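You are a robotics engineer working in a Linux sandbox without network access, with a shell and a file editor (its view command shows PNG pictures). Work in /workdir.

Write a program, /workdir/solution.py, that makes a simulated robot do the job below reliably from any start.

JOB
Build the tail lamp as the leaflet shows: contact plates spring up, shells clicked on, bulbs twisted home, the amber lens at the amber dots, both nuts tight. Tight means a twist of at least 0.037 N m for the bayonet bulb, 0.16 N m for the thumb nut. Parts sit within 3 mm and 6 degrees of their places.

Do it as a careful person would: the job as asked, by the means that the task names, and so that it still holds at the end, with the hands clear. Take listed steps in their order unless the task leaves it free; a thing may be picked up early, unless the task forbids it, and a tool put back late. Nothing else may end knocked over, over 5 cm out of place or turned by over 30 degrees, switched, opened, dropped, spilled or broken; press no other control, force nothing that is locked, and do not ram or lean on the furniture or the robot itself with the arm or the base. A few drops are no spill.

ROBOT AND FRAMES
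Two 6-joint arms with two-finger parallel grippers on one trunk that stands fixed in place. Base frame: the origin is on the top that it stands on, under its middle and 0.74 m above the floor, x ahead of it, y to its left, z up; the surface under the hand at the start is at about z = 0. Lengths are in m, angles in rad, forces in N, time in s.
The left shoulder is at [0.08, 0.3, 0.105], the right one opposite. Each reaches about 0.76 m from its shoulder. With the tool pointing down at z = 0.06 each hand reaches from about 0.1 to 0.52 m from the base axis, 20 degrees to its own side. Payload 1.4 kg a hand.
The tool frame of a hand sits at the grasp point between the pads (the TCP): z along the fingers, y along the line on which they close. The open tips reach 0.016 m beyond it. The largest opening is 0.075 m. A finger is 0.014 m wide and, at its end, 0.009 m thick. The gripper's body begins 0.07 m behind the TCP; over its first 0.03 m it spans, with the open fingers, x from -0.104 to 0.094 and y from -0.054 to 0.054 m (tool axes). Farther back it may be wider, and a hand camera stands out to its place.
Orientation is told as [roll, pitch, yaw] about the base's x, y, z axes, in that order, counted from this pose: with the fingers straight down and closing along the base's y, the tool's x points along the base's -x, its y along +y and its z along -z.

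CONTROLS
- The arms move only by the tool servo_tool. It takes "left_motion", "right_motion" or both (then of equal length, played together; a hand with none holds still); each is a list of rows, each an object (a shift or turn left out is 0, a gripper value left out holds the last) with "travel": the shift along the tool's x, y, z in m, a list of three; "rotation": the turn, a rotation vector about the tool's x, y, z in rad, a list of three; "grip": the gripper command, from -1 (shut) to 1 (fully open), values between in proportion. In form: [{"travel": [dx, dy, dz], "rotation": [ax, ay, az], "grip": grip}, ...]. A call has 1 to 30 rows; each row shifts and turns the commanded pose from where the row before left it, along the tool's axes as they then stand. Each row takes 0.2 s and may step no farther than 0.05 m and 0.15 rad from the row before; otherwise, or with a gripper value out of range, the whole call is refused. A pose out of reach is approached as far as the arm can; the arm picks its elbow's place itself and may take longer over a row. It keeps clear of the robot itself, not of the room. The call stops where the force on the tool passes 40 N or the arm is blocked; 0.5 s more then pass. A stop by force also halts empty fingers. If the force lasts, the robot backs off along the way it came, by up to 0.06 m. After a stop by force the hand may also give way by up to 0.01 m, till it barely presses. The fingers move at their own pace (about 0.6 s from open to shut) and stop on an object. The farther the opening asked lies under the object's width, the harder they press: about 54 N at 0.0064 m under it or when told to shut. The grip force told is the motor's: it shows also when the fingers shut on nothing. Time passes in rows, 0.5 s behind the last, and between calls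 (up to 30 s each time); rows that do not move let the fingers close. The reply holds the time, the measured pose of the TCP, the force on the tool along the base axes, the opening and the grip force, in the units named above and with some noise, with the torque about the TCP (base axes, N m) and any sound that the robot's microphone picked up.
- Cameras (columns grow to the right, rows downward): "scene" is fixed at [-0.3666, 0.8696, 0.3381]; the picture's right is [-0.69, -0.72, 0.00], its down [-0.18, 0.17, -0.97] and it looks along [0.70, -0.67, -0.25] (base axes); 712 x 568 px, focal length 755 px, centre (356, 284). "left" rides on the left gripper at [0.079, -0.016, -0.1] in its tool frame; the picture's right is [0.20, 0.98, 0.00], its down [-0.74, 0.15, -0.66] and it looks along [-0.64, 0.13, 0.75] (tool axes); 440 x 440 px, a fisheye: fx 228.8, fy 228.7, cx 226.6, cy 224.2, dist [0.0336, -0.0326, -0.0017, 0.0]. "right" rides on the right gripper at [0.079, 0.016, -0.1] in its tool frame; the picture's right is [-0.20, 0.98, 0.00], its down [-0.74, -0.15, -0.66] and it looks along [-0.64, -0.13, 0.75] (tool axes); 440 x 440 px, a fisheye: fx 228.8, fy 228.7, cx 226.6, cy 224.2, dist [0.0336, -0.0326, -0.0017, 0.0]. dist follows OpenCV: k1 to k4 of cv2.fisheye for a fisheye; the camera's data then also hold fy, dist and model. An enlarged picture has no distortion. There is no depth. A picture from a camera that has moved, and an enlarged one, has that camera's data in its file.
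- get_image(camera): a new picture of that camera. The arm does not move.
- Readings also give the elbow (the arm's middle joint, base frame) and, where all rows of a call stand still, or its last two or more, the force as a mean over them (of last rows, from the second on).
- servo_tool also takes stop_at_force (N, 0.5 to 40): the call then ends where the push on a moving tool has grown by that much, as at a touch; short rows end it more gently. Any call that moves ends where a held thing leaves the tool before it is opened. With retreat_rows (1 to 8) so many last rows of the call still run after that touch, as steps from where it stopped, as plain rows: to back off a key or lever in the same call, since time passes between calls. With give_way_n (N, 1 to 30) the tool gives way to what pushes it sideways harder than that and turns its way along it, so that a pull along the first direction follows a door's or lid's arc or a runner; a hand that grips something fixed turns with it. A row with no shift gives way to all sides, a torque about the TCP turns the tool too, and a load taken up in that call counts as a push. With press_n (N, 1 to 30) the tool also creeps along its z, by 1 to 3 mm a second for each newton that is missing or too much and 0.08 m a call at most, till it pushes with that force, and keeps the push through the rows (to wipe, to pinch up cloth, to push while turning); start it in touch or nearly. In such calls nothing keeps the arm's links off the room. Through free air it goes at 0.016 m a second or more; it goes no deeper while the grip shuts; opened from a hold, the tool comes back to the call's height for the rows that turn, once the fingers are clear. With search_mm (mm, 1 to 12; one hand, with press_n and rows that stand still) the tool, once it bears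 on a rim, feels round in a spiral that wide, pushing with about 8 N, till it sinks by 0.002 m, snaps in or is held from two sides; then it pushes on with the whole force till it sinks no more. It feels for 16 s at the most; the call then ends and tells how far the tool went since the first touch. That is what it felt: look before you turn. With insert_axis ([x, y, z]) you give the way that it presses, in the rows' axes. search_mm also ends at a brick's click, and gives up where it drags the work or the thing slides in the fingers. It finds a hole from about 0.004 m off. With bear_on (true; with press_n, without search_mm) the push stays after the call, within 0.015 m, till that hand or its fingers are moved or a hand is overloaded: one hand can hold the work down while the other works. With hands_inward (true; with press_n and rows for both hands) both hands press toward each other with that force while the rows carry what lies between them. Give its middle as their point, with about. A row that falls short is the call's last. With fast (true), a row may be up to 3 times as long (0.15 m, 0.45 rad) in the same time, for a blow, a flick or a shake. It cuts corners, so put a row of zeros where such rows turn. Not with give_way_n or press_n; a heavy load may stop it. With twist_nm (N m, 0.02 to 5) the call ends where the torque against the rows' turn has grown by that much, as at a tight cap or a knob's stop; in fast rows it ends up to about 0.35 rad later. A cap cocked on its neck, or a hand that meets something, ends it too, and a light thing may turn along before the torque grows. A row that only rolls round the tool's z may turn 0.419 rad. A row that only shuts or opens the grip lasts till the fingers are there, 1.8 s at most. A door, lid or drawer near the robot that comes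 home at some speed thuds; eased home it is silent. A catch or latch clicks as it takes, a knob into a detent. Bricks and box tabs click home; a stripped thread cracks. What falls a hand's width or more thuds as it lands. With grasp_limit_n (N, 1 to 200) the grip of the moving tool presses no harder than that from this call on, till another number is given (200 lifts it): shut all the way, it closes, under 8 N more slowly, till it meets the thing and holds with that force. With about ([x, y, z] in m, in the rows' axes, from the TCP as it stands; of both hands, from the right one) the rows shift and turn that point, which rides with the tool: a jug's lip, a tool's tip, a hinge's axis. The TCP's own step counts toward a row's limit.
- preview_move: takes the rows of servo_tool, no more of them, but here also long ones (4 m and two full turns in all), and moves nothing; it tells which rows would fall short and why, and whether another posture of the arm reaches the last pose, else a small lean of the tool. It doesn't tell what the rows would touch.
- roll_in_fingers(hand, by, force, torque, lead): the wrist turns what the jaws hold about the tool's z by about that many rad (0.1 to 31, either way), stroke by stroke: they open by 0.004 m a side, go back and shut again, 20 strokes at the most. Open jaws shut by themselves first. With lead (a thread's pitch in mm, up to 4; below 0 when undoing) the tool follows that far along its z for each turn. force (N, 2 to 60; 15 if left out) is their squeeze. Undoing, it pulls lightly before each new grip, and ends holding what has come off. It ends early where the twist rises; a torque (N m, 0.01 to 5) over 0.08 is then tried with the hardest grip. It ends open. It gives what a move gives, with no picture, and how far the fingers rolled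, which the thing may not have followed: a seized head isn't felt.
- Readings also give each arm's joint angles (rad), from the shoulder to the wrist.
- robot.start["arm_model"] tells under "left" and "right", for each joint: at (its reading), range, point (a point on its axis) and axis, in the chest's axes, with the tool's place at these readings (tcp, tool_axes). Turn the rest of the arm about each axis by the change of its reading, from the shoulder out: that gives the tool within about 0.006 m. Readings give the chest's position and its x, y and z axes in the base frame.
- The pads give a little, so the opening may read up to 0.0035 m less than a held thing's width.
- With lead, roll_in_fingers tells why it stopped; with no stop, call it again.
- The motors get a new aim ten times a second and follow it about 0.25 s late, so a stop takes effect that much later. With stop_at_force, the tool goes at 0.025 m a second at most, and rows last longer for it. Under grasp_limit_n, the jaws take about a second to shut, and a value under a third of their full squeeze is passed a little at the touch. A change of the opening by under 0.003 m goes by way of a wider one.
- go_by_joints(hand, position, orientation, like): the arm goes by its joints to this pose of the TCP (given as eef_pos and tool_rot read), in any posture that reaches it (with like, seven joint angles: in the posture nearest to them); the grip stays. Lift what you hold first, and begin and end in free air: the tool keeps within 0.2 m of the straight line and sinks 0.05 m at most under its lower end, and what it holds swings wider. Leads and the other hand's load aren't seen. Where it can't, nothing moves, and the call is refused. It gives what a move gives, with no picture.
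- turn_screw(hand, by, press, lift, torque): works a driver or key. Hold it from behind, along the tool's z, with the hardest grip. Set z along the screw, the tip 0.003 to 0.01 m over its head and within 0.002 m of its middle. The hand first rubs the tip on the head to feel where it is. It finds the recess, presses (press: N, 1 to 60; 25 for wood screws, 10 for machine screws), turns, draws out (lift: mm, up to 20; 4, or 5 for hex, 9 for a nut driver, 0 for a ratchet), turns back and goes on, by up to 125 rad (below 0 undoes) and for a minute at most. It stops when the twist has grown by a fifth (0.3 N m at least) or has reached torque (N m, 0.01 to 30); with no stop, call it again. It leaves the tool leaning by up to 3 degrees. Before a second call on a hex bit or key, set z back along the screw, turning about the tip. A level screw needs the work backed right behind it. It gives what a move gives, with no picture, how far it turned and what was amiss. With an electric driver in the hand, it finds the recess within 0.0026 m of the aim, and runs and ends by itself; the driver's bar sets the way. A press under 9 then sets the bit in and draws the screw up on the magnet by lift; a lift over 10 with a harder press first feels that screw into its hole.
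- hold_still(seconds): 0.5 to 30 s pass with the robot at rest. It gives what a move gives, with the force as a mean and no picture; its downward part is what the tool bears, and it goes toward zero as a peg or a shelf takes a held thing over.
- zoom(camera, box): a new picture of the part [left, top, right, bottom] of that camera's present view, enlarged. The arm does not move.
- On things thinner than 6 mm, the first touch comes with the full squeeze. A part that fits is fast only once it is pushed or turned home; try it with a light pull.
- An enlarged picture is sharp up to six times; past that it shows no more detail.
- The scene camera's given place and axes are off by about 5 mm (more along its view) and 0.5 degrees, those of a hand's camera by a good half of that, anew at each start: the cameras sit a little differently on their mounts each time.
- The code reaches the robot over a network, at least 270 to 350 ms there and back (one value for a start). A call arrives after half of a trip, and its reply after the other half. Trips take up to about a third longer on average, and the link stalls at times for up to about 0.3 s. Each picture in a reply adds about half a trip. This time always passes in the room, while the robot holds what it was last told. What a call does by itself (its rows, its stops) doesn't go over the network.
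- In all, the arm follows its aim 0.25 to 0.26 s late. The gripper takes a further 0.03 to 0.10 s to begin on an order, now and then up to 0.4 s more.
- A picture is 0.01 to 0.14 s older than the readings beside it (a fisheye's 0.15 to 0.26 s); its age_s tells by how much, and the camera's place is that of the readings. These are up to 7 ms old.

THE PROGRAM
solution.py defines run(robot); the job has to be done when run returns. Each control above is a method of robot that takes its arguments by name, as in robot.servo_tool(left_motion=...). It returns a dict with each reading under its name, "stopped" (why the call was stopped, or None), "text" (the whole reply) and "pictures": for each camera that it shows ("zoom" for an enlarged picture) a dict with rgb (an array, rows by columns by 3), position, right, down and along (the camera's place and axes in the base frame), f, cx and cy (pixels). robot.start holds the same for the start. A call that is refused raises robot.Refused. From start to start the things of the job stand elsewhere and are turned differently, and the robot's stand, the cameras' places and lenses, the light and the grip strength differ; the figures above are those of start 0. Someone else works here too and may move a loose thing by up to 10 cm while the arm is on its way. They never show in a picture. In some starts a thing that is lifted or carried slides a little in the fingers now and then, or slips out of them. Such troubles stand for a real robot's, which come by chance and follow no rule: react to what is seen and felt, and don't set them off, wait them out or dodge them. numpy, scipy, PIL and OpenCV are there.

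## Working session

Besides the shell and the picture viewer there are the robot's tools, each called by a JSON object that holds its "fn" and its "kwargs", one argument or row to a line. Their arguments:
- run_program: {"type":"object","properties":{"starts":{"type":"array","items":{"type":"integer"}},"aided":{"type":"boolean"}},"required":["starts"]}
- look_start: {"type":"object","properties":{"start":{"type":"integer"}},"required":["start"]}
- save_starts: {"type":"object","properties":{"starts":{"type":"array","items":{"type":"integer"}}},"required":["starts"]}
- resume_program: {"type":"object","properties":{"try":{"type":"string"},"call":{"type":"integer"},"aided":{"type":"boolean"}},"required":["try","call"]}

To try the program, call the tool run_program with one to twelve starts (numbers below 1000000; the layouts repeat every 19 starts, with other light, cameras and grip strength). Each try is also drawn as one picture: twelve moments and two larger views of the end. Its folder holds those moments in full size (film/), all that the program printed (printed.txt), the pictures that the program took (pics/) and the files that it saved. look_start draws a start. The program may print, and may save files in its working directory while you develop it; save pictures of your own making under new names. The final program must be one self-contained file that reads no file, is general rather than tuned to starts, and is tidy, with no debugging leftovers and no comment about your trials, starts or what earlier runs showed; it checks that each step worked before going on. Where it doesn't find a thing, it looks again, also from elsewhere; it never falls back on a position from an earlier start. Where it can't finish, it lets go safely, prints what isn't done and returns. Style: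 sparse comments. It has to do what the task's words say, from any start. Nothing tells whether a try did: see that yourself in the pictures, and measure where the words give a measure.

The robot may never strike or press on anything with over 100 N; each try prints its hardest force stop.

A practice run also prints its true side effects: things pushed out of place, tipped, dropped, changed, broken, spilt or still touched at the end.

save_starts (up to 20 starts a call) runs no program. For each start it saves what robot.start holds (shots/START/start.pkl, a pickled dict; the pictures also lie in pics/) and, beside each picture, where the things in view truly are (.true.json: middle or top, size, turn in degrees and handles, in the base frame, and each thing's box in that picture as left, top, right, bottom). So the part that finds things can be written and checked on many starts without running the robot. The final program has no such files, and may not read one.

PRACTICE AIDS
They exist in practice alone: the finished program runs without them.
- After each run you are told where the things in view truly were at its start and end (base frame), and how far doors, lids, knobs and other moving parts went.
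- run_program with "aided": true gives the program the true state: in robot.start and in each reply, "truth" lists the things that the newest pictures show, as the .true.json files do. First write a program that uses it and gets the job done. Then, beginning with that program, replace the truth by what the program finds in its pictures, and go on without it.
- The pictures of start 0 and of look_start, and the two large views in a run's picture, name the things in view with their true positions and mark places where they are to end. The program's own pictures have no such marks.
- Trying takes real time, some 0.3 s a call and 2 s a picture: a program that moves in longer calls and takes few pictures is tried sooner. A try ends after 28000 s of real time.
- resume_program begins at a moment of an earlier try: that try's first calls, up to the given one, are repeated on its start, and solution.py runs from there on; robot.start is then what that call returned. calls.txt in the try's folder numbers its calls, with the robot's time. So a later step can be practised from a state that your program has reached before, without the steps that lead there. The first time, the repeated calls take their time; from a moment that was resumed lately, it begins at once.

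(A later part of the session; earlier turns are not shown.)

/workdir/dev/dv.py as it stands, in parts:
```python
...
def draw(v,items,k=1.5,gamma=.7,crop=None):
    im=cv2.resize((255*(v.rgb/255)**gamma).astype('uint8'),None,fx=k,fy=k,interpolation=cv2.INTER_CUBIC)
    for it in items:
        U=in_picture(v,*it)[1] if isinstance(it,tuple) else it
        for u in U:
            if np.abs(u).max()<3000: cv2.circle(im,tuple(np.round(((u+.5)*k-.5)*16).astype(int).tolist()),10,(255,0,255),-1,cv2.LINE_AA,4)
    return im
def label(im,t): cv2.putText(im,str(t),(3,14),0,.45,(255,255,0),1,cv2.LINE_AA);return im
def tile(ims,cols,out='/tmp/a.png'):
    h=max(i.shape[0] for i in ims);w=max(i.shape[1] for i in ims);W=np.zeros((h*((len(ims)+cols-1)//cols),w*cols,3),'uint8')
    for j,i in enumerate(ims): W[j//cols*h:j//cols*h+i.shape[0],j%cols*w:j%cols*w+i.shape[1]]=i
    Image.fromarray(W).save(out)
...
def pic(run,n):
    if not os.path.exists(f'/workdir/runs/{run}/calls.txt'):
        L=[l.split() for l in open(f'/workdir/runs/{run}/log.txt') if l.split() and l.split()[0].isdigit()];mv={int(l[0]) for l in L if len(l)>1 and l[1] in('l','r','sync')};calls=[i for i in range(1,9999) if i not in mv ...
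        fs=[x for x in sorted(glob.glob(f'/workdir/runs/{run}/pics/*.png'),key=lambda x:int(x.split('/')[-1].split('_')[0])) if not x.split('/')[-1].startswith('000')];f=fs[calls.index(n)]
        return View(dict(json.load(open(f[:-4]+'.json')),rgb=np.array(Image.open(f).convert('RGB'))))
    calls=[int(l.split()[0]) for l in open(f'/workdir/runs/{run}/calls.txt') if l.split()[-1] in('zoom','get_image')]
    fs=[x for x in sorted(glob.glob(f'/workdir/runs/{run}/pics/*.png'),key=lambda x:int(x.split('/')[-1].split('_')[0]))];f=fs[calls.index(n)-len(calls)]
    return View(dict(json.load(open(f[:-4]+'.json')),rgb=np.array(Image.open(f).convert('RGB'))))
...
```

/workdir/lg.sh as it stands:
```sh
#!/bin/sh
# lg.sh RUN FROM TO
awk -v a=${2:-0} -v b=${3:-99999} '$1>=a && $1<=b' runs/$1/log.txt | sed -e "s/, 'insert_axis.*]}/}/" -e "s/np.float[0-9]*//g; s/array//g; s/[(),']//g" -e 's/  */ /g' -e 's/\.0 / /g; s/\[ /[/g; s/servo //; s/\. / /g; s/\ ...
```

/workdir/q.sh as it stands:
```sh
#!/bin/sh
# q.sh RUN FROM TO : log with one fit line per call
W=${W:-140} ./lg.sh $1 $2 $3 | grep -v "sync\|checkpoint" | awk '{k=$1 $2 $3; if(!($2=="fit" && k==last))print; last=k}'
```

View /workdir/runs/035_start48/film.png

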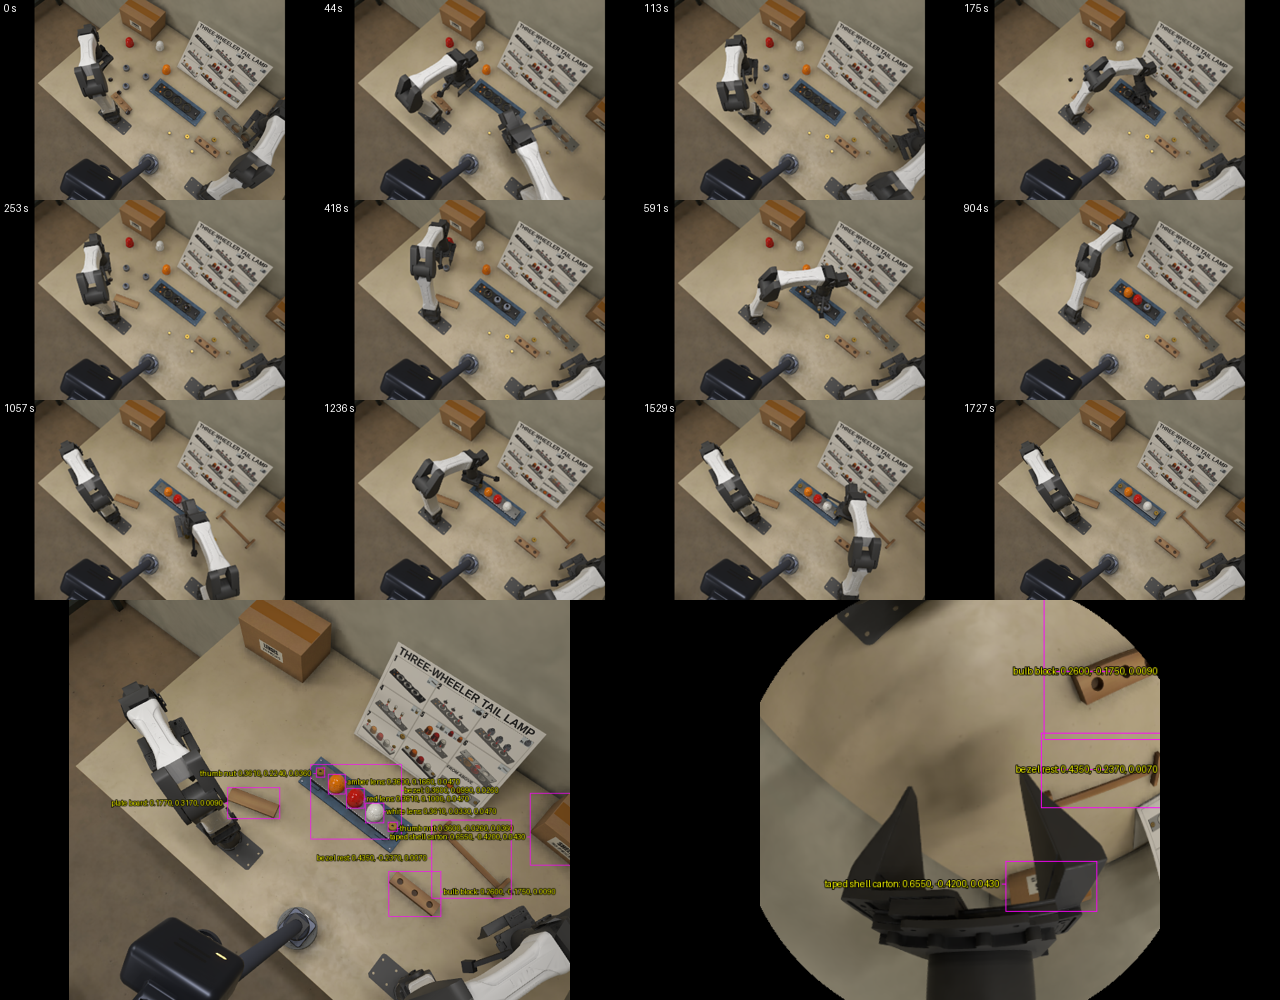

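```bash
cd /workdir && W=190 ./q.sh 035_start48 30 125 | grep -v "fit \|settled"; ls runs/035_start48 runs/035_start48/film
```

```text
31 l 21 t80 [423.6 316 185 ] F [-6 -2 -3] Tz-0.07 w74.9 
33 l 9 t84 [366.7 499.2 184.3] F [-2 -2 -2] Tz0.04 w74.9 
35 l 9 t87 [225.9 623.3 185.5] F [-1 -5 -3] Tz0.07 w74.9 
37 l 30 t94 [-2.9 582.6 225.1] F [1 1 3] Tz0.07 w74.9 
39 l 8 t98 [148.6 581.2 226.9] F [0 1 -1] Tz-0.05 w74.9 
41 l 8 t101 [275.5 498.3 224.2] F [3 2 2] Tz-0.05 w74.9 
43 l 20 t106 [174.3 424.2 136.3] F [2 2 2] Tz-0.09 w74.9 
45 r 21 t112 [428.8 -315 186.7] F [-5 2 -4] Tz0.02 w75.2 
46 [bezel 1 444 -236 lens 0.64 467 276 lens 0.75 477 571 lens 0.6 576 409 shell 0.92 369 340 shell 0.89 337 469 shell 0.89 249 387 nut 0.85 244 -61 bulb 0.83 199 23 nut 0.82 322 -180 bulb 0.
46 ## examine contact plate [137.6 269.1 3 ] 0.75
47 r 17 t124 [239.1 -376.4 131.5] F [1 0 2] Tz-0.05 w75.2 
48 l 9 t127 [153.7 270.5 81.6] F [2 0 1] Tz-0.05 w74.9 ["left hand out of reach approached as far as the arm can: row 7 row 7: the arm would meet the robots body; short by 0.004 m and 0 rad"
48 REFUSED go_by_joints a call was refused: it found no way there; nothing moved
48 FAILED in call a call was refused: it found no way there; nothing moved
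50 l 22 t133 [180.8 270.7 92.8] F [3 -1 0] Tz0.01 w74.9 ["left hand out of reach approached as far as the arm can: row 19 row 19: the arm would meet the robots body; short by 0.004 m and 0.0
50 REFUSED go_by_joints a call was refused: it found no way there; nothing moved
50 FAILED in call a call was refused: it found no way there; nothing moved
50 FAILED in travel the left hand did not get where it was sent
52 recognised contact plate 0.72 [139.2 270.8 12.4] 0
52 ## take contact plate [139.2 270.8 15.4] tilt 0 left cost 2.5 lean 30 final 0
53 l 1 t141 [180.8 269.7 91.8] F [1 1 0] Tz-0.01 w22.3 
54 l 21 t146 [142.5 271.7 59.8] F [3 -1 0] Tz0.07 w22.3 
56 l 5 t149 [141.5 275.2 43.2] F [0 -2 2] Tz0.06 w22.3 
58 l 4 t152 [136.5 275.1 40.5] F [2 0 11] Tz-0.16 w22.4 
59 l 3 t153 [136.6 275.1 40.2] F [5 1 10] Tz-0.17 w22.4 
60 l 1 t154 [135.3 274.8 40.1] F [-1 0 7] Tz-0.05 w0 {grasp_limit_n: 200} 
61 l 6 t156 [141.6 275.6 57.2] F [0 -1 -2] Tz0.05 w0 
62 >> MOVED plate board [0.153 0.336 0.009] [0.155 0.33 0.009] -97 -94.0
63 l 18 t162 [370.7 41.9 64.6] F [2 1 2] Tz-0.06 w0 
65 >> look contact_plate -66 l est [3.5 1.4 32.1] tilt 7 true 3 1 33 -30 5
66 l 6 t168 [371.2 45.8 58.9] F [-6 1 0] Tz0.02 w0 
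68 >> look contact_plate -66 l est [-0.4 -0.1 28.9] tilt 0 true 0 0 30 -30 2
69 l 5 t174 [370.8 45 55.1] F [-5 0 1] Tz-0.02 w0 
70 l 12 t178 [369.9 42.9 47.9] F [1 3 6] Tz0.00 w0 {press_n: 4} 
72 >> pressed contact_plate -66 l est [-1.6 -3 19.6] tilt 2 true 0 0 20 -29 3
73 >> entered contact_plate -66 l est [-1.6 -3 19.6] tilt 2 true 0 0 20 -29 3
74 l 1 t181 [369.7 43.6 48.7] F [0 0 2] Tz-0.01 w14.4 
75 l 5 t183 [368.8 46.4 68.6] F [0 -1 -2] Tz0.03 w14.4 
77 >> sits True [0.2 0 0.5 -0.3 -0.4 1.3]
78 >> LEFT contact_plate -66 l est [-2.2 0.5 38.1] tilt 2 true 0 0 20 -29 0
78 ## examine contact plate [194.5 394.6 3 ] 0.90
79 l 16 t190 [194.7 397.9 81.5] F [0 -2 2] Tz0.04 w14.4 
80 l 1 t192 [194.4 397.8 81.4] F [2 1 2] Tz0.03 w75.1 
82 recognised contact plate 0.69 [198.5 395.7 2.4] 1
82 ## take contact plate [198.5 395.7 3 ] tilt 0 left cost 1.6 lean 0 final 0
83 l 1 t198 [193.8 399 80.6] F [-1 -3 -3] Tz0.04 w11.2 
84 l 11 t202 [200.7 395 46.6] F [0 -1 2] Tz-0.05 w11.2 
86 l 4 t204 [201.1 394.9 33.6] F [-1 1 2] Tz-0.06 w11.2 
88 l 5 t207 [199.1 392.1 26.3] F [1 4 23] Tz-0.12 w11.2 
89 l 3 t208 [198.7 391.4 25.7] F [4 4 25] Tz-0.01 w11.3 
90 l 1 t210 [199.3 391.4 25.1] F [1 3 24] Tz0.01 w0.4 {grasp_limit_n: 200} 
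91 l 6 t212 [203.1 394.5 43.2] F [0 0 -3] Tz0.01 w0.4 
92 >> MOVED plate board [0.155 0.33 0.009] [0.177 0.317 0.009] -94 -72.0
93 l 23 t218 [367.6 102.5 56.9] F [2 -1 2] Tz0.06 w0.4 
95 >> look contact_plate 0 l est [1.4 -0.8 31.9] tilt 1 true 1 -1 32 45 1
96 l 3 t224 [368.4 103.3 52.8] F [2 -3 1] Tz0.02 w0.4 
98 >> look contact_plate 0 l est [1 -0.1 28.7] tilt 1 true 1 -1 29 45 1
99 l 5 t229 [367.6 102.8 49.2] F [-5 2 0] Tz0.00 w0.4 
100 l 12 t233 [367 103.4 43 ] F [4 -5 12] Tz0.01 w0.4 {press_n: 4} 
102 >> pressed contact_plate 0 l est [-1.3 0.9 19.8] tilt 0 true -1 0 20 45 1
103 >> entered contact_plate 0 l est [-1.3 0.9 19.8] tilt 0 true -1 0 20 45 1
104 l 1 t236 [366 103.7 43.7] F [2 -1 1] Tz0.01 w14.5 
105 l 5 t238 [366.8 104.2 61.3] F [0 -1 -3] Tz0.04 w14.5 
107 >> sits True [-0.7 0.2 0.2 0.4 0.9 0 ]
108 >> LEFT contact_plate 0 l est [-0.1 0.1 36.4] tilt 0 true -1 0 20 45 0
108 ## examine contact plate [220.2 490.8 3 ] 0.64
109 l 18 t245 [220.4 492.1 85.5] F [3 3 1] Tz-0.04 w14.5 
110 l 1 t247 [221 491.4 85.3] F [0 0 -1] Tz-0.05 w74.9 
112 recognised contact plate 0.77 [224.7 495 3.3] 0
112 ## take contact plate [224.7 495 3 ] tilt 0 left cost 0.2 lean 0 final 0
113 l 1 t253 [220.7 491.5 85.4] F [3 2 1] Tz-0.01 w22.5 
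114 l 16 t258 [227.7 497.7 44.7] F [0 0 2] Tz-0.05 w22.5 
116 l 4 t260 [225.9 495.6 33.4] F [1 3 0] Tz-0.06 w22.5 
118 l 4 t263 [227 495.4 25 ] F [-2 0 2] Tz-0.06 w22.5 
119 l 1 t264 [227.1 495.4 24.9] F [-2 0 2] Tz-0.06 w0.5 {grasp_limit_n: 200} 
120 l 6 t266 [227 495.3 47.7] F [-1 0 -4] Tz0.01 w0.5 
122 l 28 t274 [369.5 164.5 58.9] F [0 0 3] Tz0.10 w0.5 
124 >> look contact_plate 66 l est [-0.2 -1.7 36.1] tilt 1 true 0 -2 36 60 1
125 l 4 t280 [370.3 167.1 51 ] F [6 -3 0] Tz0.05 w0.5 
runs/035_start48:
calls.txt
ck_bezel0.pkl
ck_bulb-66.pkl
ck_bulb0.pkl
ck_bulb66.pkl
ck_first.pkl
ck_lens-66.pkl
ck_lens0.pkl
ck_lens66.pkl
ck_nut-125.pkl
ck_nut125.pkl
ck_plate-66.pkl
ck_plate0.pkl
ck_plate66.pkl
ck_shell-66.pkl
ck_shell0.pkl
ck_shell66.pkl
ck_survey.pkl
film
film.png
fit
log.txt
pics
printed.txt
solution.py

runs/035_start48/film:
00_0s.png
01_44s.png
02_113s.png
03_175s.png
04_253s.png
05_418s.png
06_591s.png
07_904s.png
08_1057s.png
09_1236s.png
10_1529s.png
11_1727s.png
```

```bash
cd /workdir && cat dev/dv.py dev/off.py; cat src/k_examine.py
```

```text
import os
import sys,pickle,glob,json
from PIL import Image
for _f in sorted(glob.glob('/workdir/src/[a-y]_*.py')): exec(compile(open(_f).read(),_f,'exec'))
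np.set_printoptions(linewidth=200,suppress=True,precision=2)
def rpy(r): return Rotation.from_euler('xyz',r).as_matrix()@TOOL_DOWN
_M={}
def load(run,name):
    if run not in _M: _M[run]=pickle.load(open(f'/workdir/runs/{run}/meta.pkl','rb'))
    m=_M[run][name];v=View(dict(m,rgb=np.array(Image.open(f'/workdir/runs/{run}/{name}.png').convert('RGB'))));v.st=m['st'];return v
def draw(v,items,k=1.5,gamma=.7,crop=None):
    im=cv2.resize((255*(v.rgb/255)**gamma).astype('uint8'),None,fx=k,fy=k,interpolation=cv2.INTER_CUBIC)
    for it in items:
        U=in_picture(v,*it)[1] if isinstance(it,tuple) else it
        for u in U:
            if np.abs(u).max()<3000: cv2.circle(im,tuple(np.round(((u+.5)*k-.5)*16).astype(int).tolist()),10,(255,0,255),-1,cv2.LINE_AA,4)
    return im
def label(im,t): cv2.putText(im,str(t),(3,14),0,.45,(255,255,0),1,cv2.LINE_AA);return im
def tile(ims,cols,out='/tmp/a.png'):
    h=max(i.shape[0] for i in ims);w=max(i.shape[1] for i in ims);W=np.zeros((h*((len(ims)+cols-1)//cols),w*cols,3),'uint8')
    for j,i in enumerate(ims): W[j//cols*h:j//cols*h+i.shape[0],j%cols*w:j%cols*w+i.shape[1]]=i
    Image.fromarray(W).save(out)
def calib(make,g,obs,free,sig=1.0,iters=(6,5,4,3,3,2,2),report=True):
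    """obs: list of [views,pose,prior,mean]; refines model parameters g[free] by scoring edge offsets."""
    g0=dict(g);g=dict(g)
    for L in iters:
        H=np.eye(len(free))/sig**2;b=np.array([(g0[a]-g[a]) for a in free])/sig**2
        for o in obs:
            views,pose,prior,mean=o[:4];mk=lambda g:make(g,*o[4:]);m=mk(g)
            f=fit_edges(views,m,pose,prior,L,mean);o[1]=pose=f.pose;A=np.zeros((6+len(free),)*2);c=np.zeros(6+len(free));A[:6,:6]=prior;c[:6]=-prior@pose.minus(mean)
            for v in views:
                P,u,n,ch=in_picture(v,m,pose)
                if len(u)<5: continue
                off,s=find_edges(v,m,u,n,ch,L)
                sl=np.column_stack([((v.pixels(P+e*1e-5)-u)*n).sum(1) for e in np.eye(3)])*1e5;J=[sl,np.cross(P-pose.p,sl)]
                for a in free:
                    u2=in_picture(v,mk(dict(g,**{a:g[a]+1e-3})),pose)[1]
                    d=u2[np.argmin(norm(u[:,None]-u2[None]),1)]-u;d[norm(d)>.05]=0
                    J.append((d*n).sum(1)[:,None]*1e3)
                J=np.hstack(J);w=(s>0)/(1+(off/(L/3))**2)**2/1.0
                A+=J.T@(J*w[:,None]);c+=J.T@(w*off)
            S=A[6:,:6]@np.linalg.inv(A[:6,:6]);H+=A[6:,6:]-S@A[:6,6:];b+=c[6:]-S@c[:6];o.append if 0 else None
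            o_share=f.share
        for a,x in zip(free,np.linalg.solve(H,b)): g[a]+=x
    if report: print({a:round(float(g[a]),2) for a in g})
    return g
MODELS=dict(shell=SHELL,lens=LENS,bulb=BULB,nut=NUT,stud=STUD,Plate=PLATE,Bezel=BEZEL,Lamp=LAMP)
def pic(run,n):
    if not os.path.exists(f'/workdir/runs/{run}/calls.txt'):
        L=[l.split() for l in open(f'/workdir/runs/{run}/log.txt') if l.split() and l.split()[0].isdigit()];mv={int(l[0]) for l in L if len(l)>1 and l[1] in('l','r','sync')};calls=[i for i in range(1,9999) if i not in mv]
        fs=[x for x in sorted(glob.glob(f'/workdir/runs/{run}/pics/*.png'),key=lambda x:int(x.split('/')[-1].split('_')[0])) if not x.split('/')[-1].startswith('000')];f=fs[calls.index(n)]
        return View(dict(json.load(open(f[:-4]+'.json')),rgb=np.array(Image.open(f).convert('RGB'))))
    calls=[int(l.split()[0]) for l in open(f'/workdir/runs/{run}/calls.txt') if l.split()[-1] in('zoom','get_image')]
    fs=[x for x in sorted(glob.glob(f'/workdir/runs/{run}/pics/*.png'),key=lambda x:int(x.split('/')[-1].split('_')[0]))];f=fs[calls.index(n)-len(calls)]
    return View(dict(json.load(open(f[:-4]+'.json')),rgb=np.array(Image.open(f).convert('RGB'))))
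def case(path):
    run=path.split('/')[-3];n,name=path.split('/')[-1][:-4].split('_');d=pickle.load(open(path,'rb'));v=pic(run,int(n));v.pose=Pose(d[0],d[1])
    v.hidden=np.unpackbits(d[6])[:v.hidden.size].reshape(v.hidden.shape);v.n=int(n)
    return v,MODELS.get(name),Pose(d[2],d[3]),Pose(d[4],d[5]),d[7],d[8],d[9]
SC=np.array([MM]*3+[DEG]*3)
# offline: cell from a checkpoint with a kinematic robot
exec(open('/workdir/dev/dv.py').read())
import os
os.makedirs('/tmp/off',exist_ok=True);os.chdir('/tmp/off')
_r=open('/workdir/dev/rec.py').read();N=[0];SC=np.array([MM]*3+[DEG]*3)
exec(_r[_r.index('def restore'):_r.index('def wrap')])
class Kin:
    class Refused(Exception): pass
    def __init__(s): s.trail=[];s.t=0
    def servo_tool(s,**k):
        h='left' if 'left_motion' in k else 'right';a=s.cell.arms[HANDS.index(h)];p=s.pose.setdefault(h,a.aim);w=a.opening
        for row in k[h+'_motion']:
            p=p@Pose(rot(row['rotation']),row['travel']);s.trail.append((h,a.link.joints(p.R,p.p)))
            if 'grip' in row: w=(row['grip']+1)/2*.075
        s.pose[h]=p
        return {'t':0,'stopped':None,'text':'',h+'_eef_pos':p.p,h+'_tool_rot':Rotation.from_matrix(p.R@TOOL_DOWN).as_euler('xyz'),h+'_grip_width':w,h+'_joint angles':[0]*7,h+'_wrist_force':[0]*3,h+'_ft_torque':[0]*3}
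def ck(path):
    r=Kin();c=restore(r,path);r.cell=c;r.pose={};return c
def put_at(cell,run,n,hand):
    v=pic(run,n);a=cell.arms[HANDS.index(hand)];a.is_at(v.told@cell.belief.mounts[hand].inv);a.aim=a.read;v.q,v.hand,v.opening=a.q,hand,a.opening;v.pose=cell.belief.camera(hand,a.q);return a,v
def show_trail(c,a,without=None):
    room=c.room(without)
    for h,q in c.robot.trail:
        pts=c.belief.tool(h,q)(a.body());i=room.gaps(pts).argmin();print(np.round(np.degrees(q)),'tcp',np.round(c.belief.tool(h,q).p*1000),'gap %.0f'%(room.gaps(pts).min()*1000),np.round(pts[i]*1000),'wr %.0f'%(room.wrist_gaps(a.link,q)*1000))
def show_room(cell,out='/tmp/a.png',without=None,pts=None,box=(0,.75,-.8,.8)):
    room=cell.room(without);h=np.zeros(Room.SHAPE)
    for k in range(len(room.field)): h[room.field[k]<=0]=k+1
    im=cv2.applyColorMap(np.uint8(np.sqrt(h/30)*255),cv2.COLORMAP_VIRIDIS)[...,::-1].copy();im[cell.bare&(h==0)]=(200,200,200)
    if pts is not None: im[Room.index(np.array(pts))]=(255,0,0)
    (x0,y0),(x1,y1)=np.int32(Room.cells(np.array([[box[0],box[2]],[box[1],box[3]]])));im=im[y0:y1,x0:x1].transpose(1,0,2)[::-1,::-1]
    Image.fromarray(cv2.resize(im,None,fx=2,fy=2,interpolation=cv2.INTER_NEAREST)).save(out)
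NAMED={'bulb contact plate':CONTACT,'socket shell':SOCKET,'bayonet bulb':LIGHT,'amber lens':AMBER,'red lens':RED,'white lens':WHITE,'bezel':FRAME,'thumb nut':THUMB}
def start(st): return pickle.load(open(f'/workdir/shots/{st}/start.pkl','rb'))
def truth(st):
    seen={}
    for f in glob.glob(f'/workdir/shots/{st}/**/*.true.json',recursive=True):
        d=json.load(open(f))
        for t in (d['things'] if isinstance(d,dict) else d): seen[(t['name'],*t.get('centre',t.get('top',())))]=t
    return list(seen.values())
# ---------------------------------------------------------------- recognising a part from close by

def plate_guesses(view, dark, place):
    """The poses that put three of a contact plate's rivets on copper spots and explain its black disc best."""
    size = view.scale(place) * MM
    inside = cv2.morphologyEx(np.uint8(dark & (view.hidden == 0)), cv2.MORPH_OPEN, disc(1.5 * size))
    inside = cv2.erode(cv2.dilate(inside, disc(9 * size)), disc(11 * size))
    warmth = (view.smooth[..., 0] - view.smooth[..., 2]) * inside
    copper = cv2.GaussianBlur(warmth, (0, 0), 1.2 * size) - cv2.GaussianBlur(warmth, (0, 0), 2.6 * size)
    spots = np.argwhere((copper == cv2.dilate(copper, disc(6 * size))) & (copper > 0.5))[:, ::-1]
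    spots = spots[norm(spots - view.pixels(place)) < 18 * size]
    spots = spots[np.argsort(-copper[spots[:, 1], spots[:, 0]])[:6]]
    if len(spots) < 3:
        return []
    frame = turn_onto(EZ, place - view.pose.p)
    rays = view.rays(spots) @ frame
    seen = np.array(list(itertools.combinations(rays[:, :2] / rays[:, 2:], 3)))
    triples = np.array(list(itertools.permutations(PLATE.rivets * MM + EZ, 3)))
    affine = np.linalg.solve(triples[:, None], seen).reshape(-1, 3, 2)
    _, stretch, axes = np.linalg.svd(affine[:, :2].transpose(0, 2, 1))
    distance = 1 / stretch[:, :1]
    slant = axes[:, 1] * np.sqrt(1 - (stretch[:, 1:] * distance) ** 2 + 1e-9)
    xy = np.concatenate([np.dstack([affine[:, :2] * distance[..., None], k * slant]) for k in (-1, 1)])
    R = frame @ np.dstack([xy[:, 0], xy[:, 1], np.cross(xy[:, 0], xy[:, 1])])
    face = view.pose.p + np.tile(np.c_[affine[:, 2] * distance, distance], (2, 1)) @ frame.T
    up = R[..., 2] @ frame[:, 2] < 0
    poses = Pose(R, face - R[..., 2] * 4 * MM * up[:, None])

    def seen_at(image, points, origins):
        return sample(np.float32(image), view.pixels(points * MM @ R.transpose(0, 2, 1) + origins[:, None])).mean(1)
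    score = (2 * seen_at(np.clip(copper / copper.max() * 2, -1, 1), PLATE.rivets, face) + seen_at(dark, spokes(24) * 12, face)
             - seen_at(dark, spokes(24) * 16, poses.p + R[..., 2] * 2 * MM) - (np.abs(face[:, 2] - 0.012) > 0.03))
    guesses = []
    for i in np.argsort(-score)[:80]:
        if len(guesses) < 14 and all(norm(poses[i].minus(other)[3:]) > 10 * DEG for other in guesses):
            guesses.append(poses[i])
    return guesses + [Pose(turn_onto(pose.z, EZ) @ pose.R, pose.p) for pose in guesses if pose.z[2] > 0.8][:3]


def round_guesses(view, kind, place, floors):
    """The poses in which a turned part may stand or lie, at some heights, where a blob of its colour is seen."""
    lying = [spin.R @ rot(EY * kind.lying * DEG) for spin in turns(24)]
    poses = [resting(kind.model, R).shifted(EZ * floor) for R in [np.eye(3), rot(EX * np.pi)] + lying for floor in floors]
    coloured = EZ * 9 * MM if kind is LIGHT else kind.model.middle
    return [pose.shifted(flat(view.on_plane(view.pixels(place), pose(coloured)[2]) - pose(coloured))) for pose in poses]


def merit(fit):
    return fit.count * (1.5 - 0.5 / max(fit.share, 0.01)) * (1.25 if fit.pose.z[2] > 0.7 else 1)


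def recognise(view, table, blob, floors):
    """The kind and the fit that explain a close view of a blob best."""
    size = view.scale(blob.place) * MM
    if blob.shade == CONTACT.shade:
        guesses = plate_guesses(view, shades(view, table)["dark"], blob.place)
        for _ in range(2):
            fits = [(CONTACT, fit_edges([view], PLATE, pose, spread(8 * MM, 10 * DEG), 1.5 * size)) for pose in guesses]
            guesses = [fit.pose for _, fit in sorted(fits, key=lambda pair: -merit(pair[1]))[:6]]
    else:
        guesses = [(kind, pose) for kind in KINDS if kind.shade == blob.shade
                   for pose in round_guesses(view, kind, blob.place, floors)]
        scores = [slide_edges(view, kind.model, pose, 9 * size, 0.6 * size)[1] + (pose.z[2] > 0.9) for kind, pose in guesses]
        fits = []
        for kind, pose in [guesses[i] for i in np.argsort(scores)[::-1][:6]]:
            sway = 1 * DEG + 6 * DEG * EZ * (abs(pose.z[2]) < 0.9)
            fits.append((kind, locate(view, kind.model, pose, spread([0.01, 0.01, 0.004], sway), 0.01, 0.012)))
    return max(fits, key=lambda pair: merit(pair[1]), default=(None, Fit(None, 0.0, 0, None)))


def sight_thing(arm, thing, across, least=0.42, askew=False):
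    """Looks closely at a thing that lies where it is believed, give or take across, and corrects its pose."""
    view = arm.unblocked(arm.look() if thing.kind is FRAME else arm.zoom(thing.points, across + 4 * MM), thing)
    doubt = arm.belief.doubt(arm.belief.slopes(arm.hand, view.q, lambda x: thing.pose))
    tilt = (0.5 if thing.pose.z[2] > 0.999 and not askew else 3) * DEG
    spin = (0.5 if isinstance(thing.model, Round) and thing.upright else 6) * DEG
    doubt += np.diag([across, across, max((3 if askew else 1.5) * MM, across / 6), tilt, tilt, spin]) ** 2
    fit = locate(view, thing.model, thing.pose, np.linalg.inv(doubt), across, 2 * np.sqrt(doubt[2, 2]))
    if fit.share > least:
        thing.pose = fit.pose
    return fit.share > least


def sight_held(arm, view=None, known=False):
    """Measures how the held thing sits in the fingers, between which it may have slid or swung; a globe also rolls."""
    thing = arm.held
    thing.pose = arm.tool @ arm.grasp
    view = arm.unblocked(view or (arm.look() if thing.kind is FRAME else arm.zoom(thing.points, 9 * MM)), thing)
    tool, pinch, rolls = arm.belief.tool(arm.hand, view.q), Pose(p=EZ * 9 * MM), thing.kind is LIGHT

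    def fit(turn, slide, swing, across, deep):
        pose, tilt = tool @ pinch @ Pose(rot(np.radians(turn))) @ pinch.inv @ arm.grasp, swing if rolls else 1 * DEG
        at_pinch = np.kron(np.eye(2), tool.R.T)
        at_pinch[:3, 3:] = tool.R.T @ np.cross(tool(pinch.p) - pose.p, np.eye(3))
        prior = at_pinch.T @ spread([slide, 0.7 * MM, slide], [tilt, swing, tilt]) @ at_pinch
        return locate(view, thing.model, pose, prior, across, deep)
    best = fit(np.zeros(3), (1 if known else 2.5) * MM, (1.5 if known else 2.5) * DEG, 4 * MM, 4 * MM)
    if best.share < 0.6 or thing.kind is FRAME:
        swings = [0, -5, 5, -10, 10, -18, 18] + [-28, 28, -40, 40] * (thing.kind is not FRAME)
        for turn in [EY * a for a in swings] + [(a, b, 0) for a in (-8, 8, -16, 16) for b in (0, -12, 12)] * rolls:
            other = fit(turn, 5 * MM, 4 * DEG, 10 * MM, 5 * MM * (not any(turn)))
            if other.count > 1.1 * best.count and other.share > best.share:
                best = other
    if best.share > 0.35:
        arm.grasp, thing.pose = tool.inv @ best.pose, best.pose
    return best.share > 0.35


def unclaimed_blobs(cell, arm, view, thing):
    """Blobs of a thing's colour near where it was that are no other thing's, the nearest first."""
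    def claimed(blob):
        gap = min(norm(flat(blob.place - thing.middle)), 0.03)
        return any(norm(flat(blob.place - other.middle)) < gap for other in cell.things
                   if other.kind.shade == blob.shade and other is not thing)
    found = [blob for blob in blobs(view, shades(view, arm.table)) if blob.shade == thing.kind.shade
             and norm(blob.place - thing.middle) < 0.14 and plausible(cell, blob.shade, blob.place) and not claimed(blob)]
    return sorted(found, key=lambda blob: norm(blob.place - thing.middle))


def examine(cell, thing):
    """Looks at a thing, from several sides if need be, till its kind and pose are sure; forgets it if they are not."""
    used, thing.sure = [], False
    for _ in range(3 if thing.votes > 0.4 else 1):
        arm, tool = cell.viewpoint(thing.middle, 0.08, used)
        cell.engage(arm)
        used.append(tool(arm.belief.mounts[arm.hand].p))
        with contextlib.suppress(Failed):
            arm.travel(tool, OPENING)
        if thing.kind is FRAME:
            thing.sure = sight_thing(arm, thing, 0.03, 0.55)
        else:
            for blob in unclaimed_blobs(cell, arm, arm.unblocked(arm.look(), thing), thing)[:2]:
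                view = arm.zoom(blob.place[None], np.hypot(thing.model.radius, thing.model.height / 2) + 0.012)
                on_lamp = (np.abs(cell.belief.lamp().inv(blob.place)[:2]) < (0.065, 0.18)).all()
                kind, fit = recognise(arm.unblocked(view, thing), arm.table, blob, (0.004, 0.017, 0.032) if on_lamp else (0,))
                if fit.share > 0.5:
                    thing.kind, thing.pose, thing.sure = kind, fit.pose, True
                    break
        if thing.sure:
            if angle(thing.pose.z, EZ) < 6 * DEG:
                thing.pose.R = turn_onto(thing.pose.z, EZ) @ thing.pose.R
            thing.votes = 1.0
            return
    cell.things.remove(thing)
```

```bash
cd /workdir && cat > /tmp/v1.py <<'E'
exec(open('/workdir/dev/dv.py').read())
import sys
run=sys.argv[1];ims=[]
for n in map(int,sys.argv[3:]):
    v=pic(run,n);k=400/v.size.max();ims.append(label(draw(v,[],k),n))
tile(ims,int(sys.argv[2]))
E
cp /tmp/v1.py dev/v1.py; python3 dev/v1.py 035_start48 4 49 51 52 55 57 62 81 82 85 87 92 111
```

```text
(no output)
```

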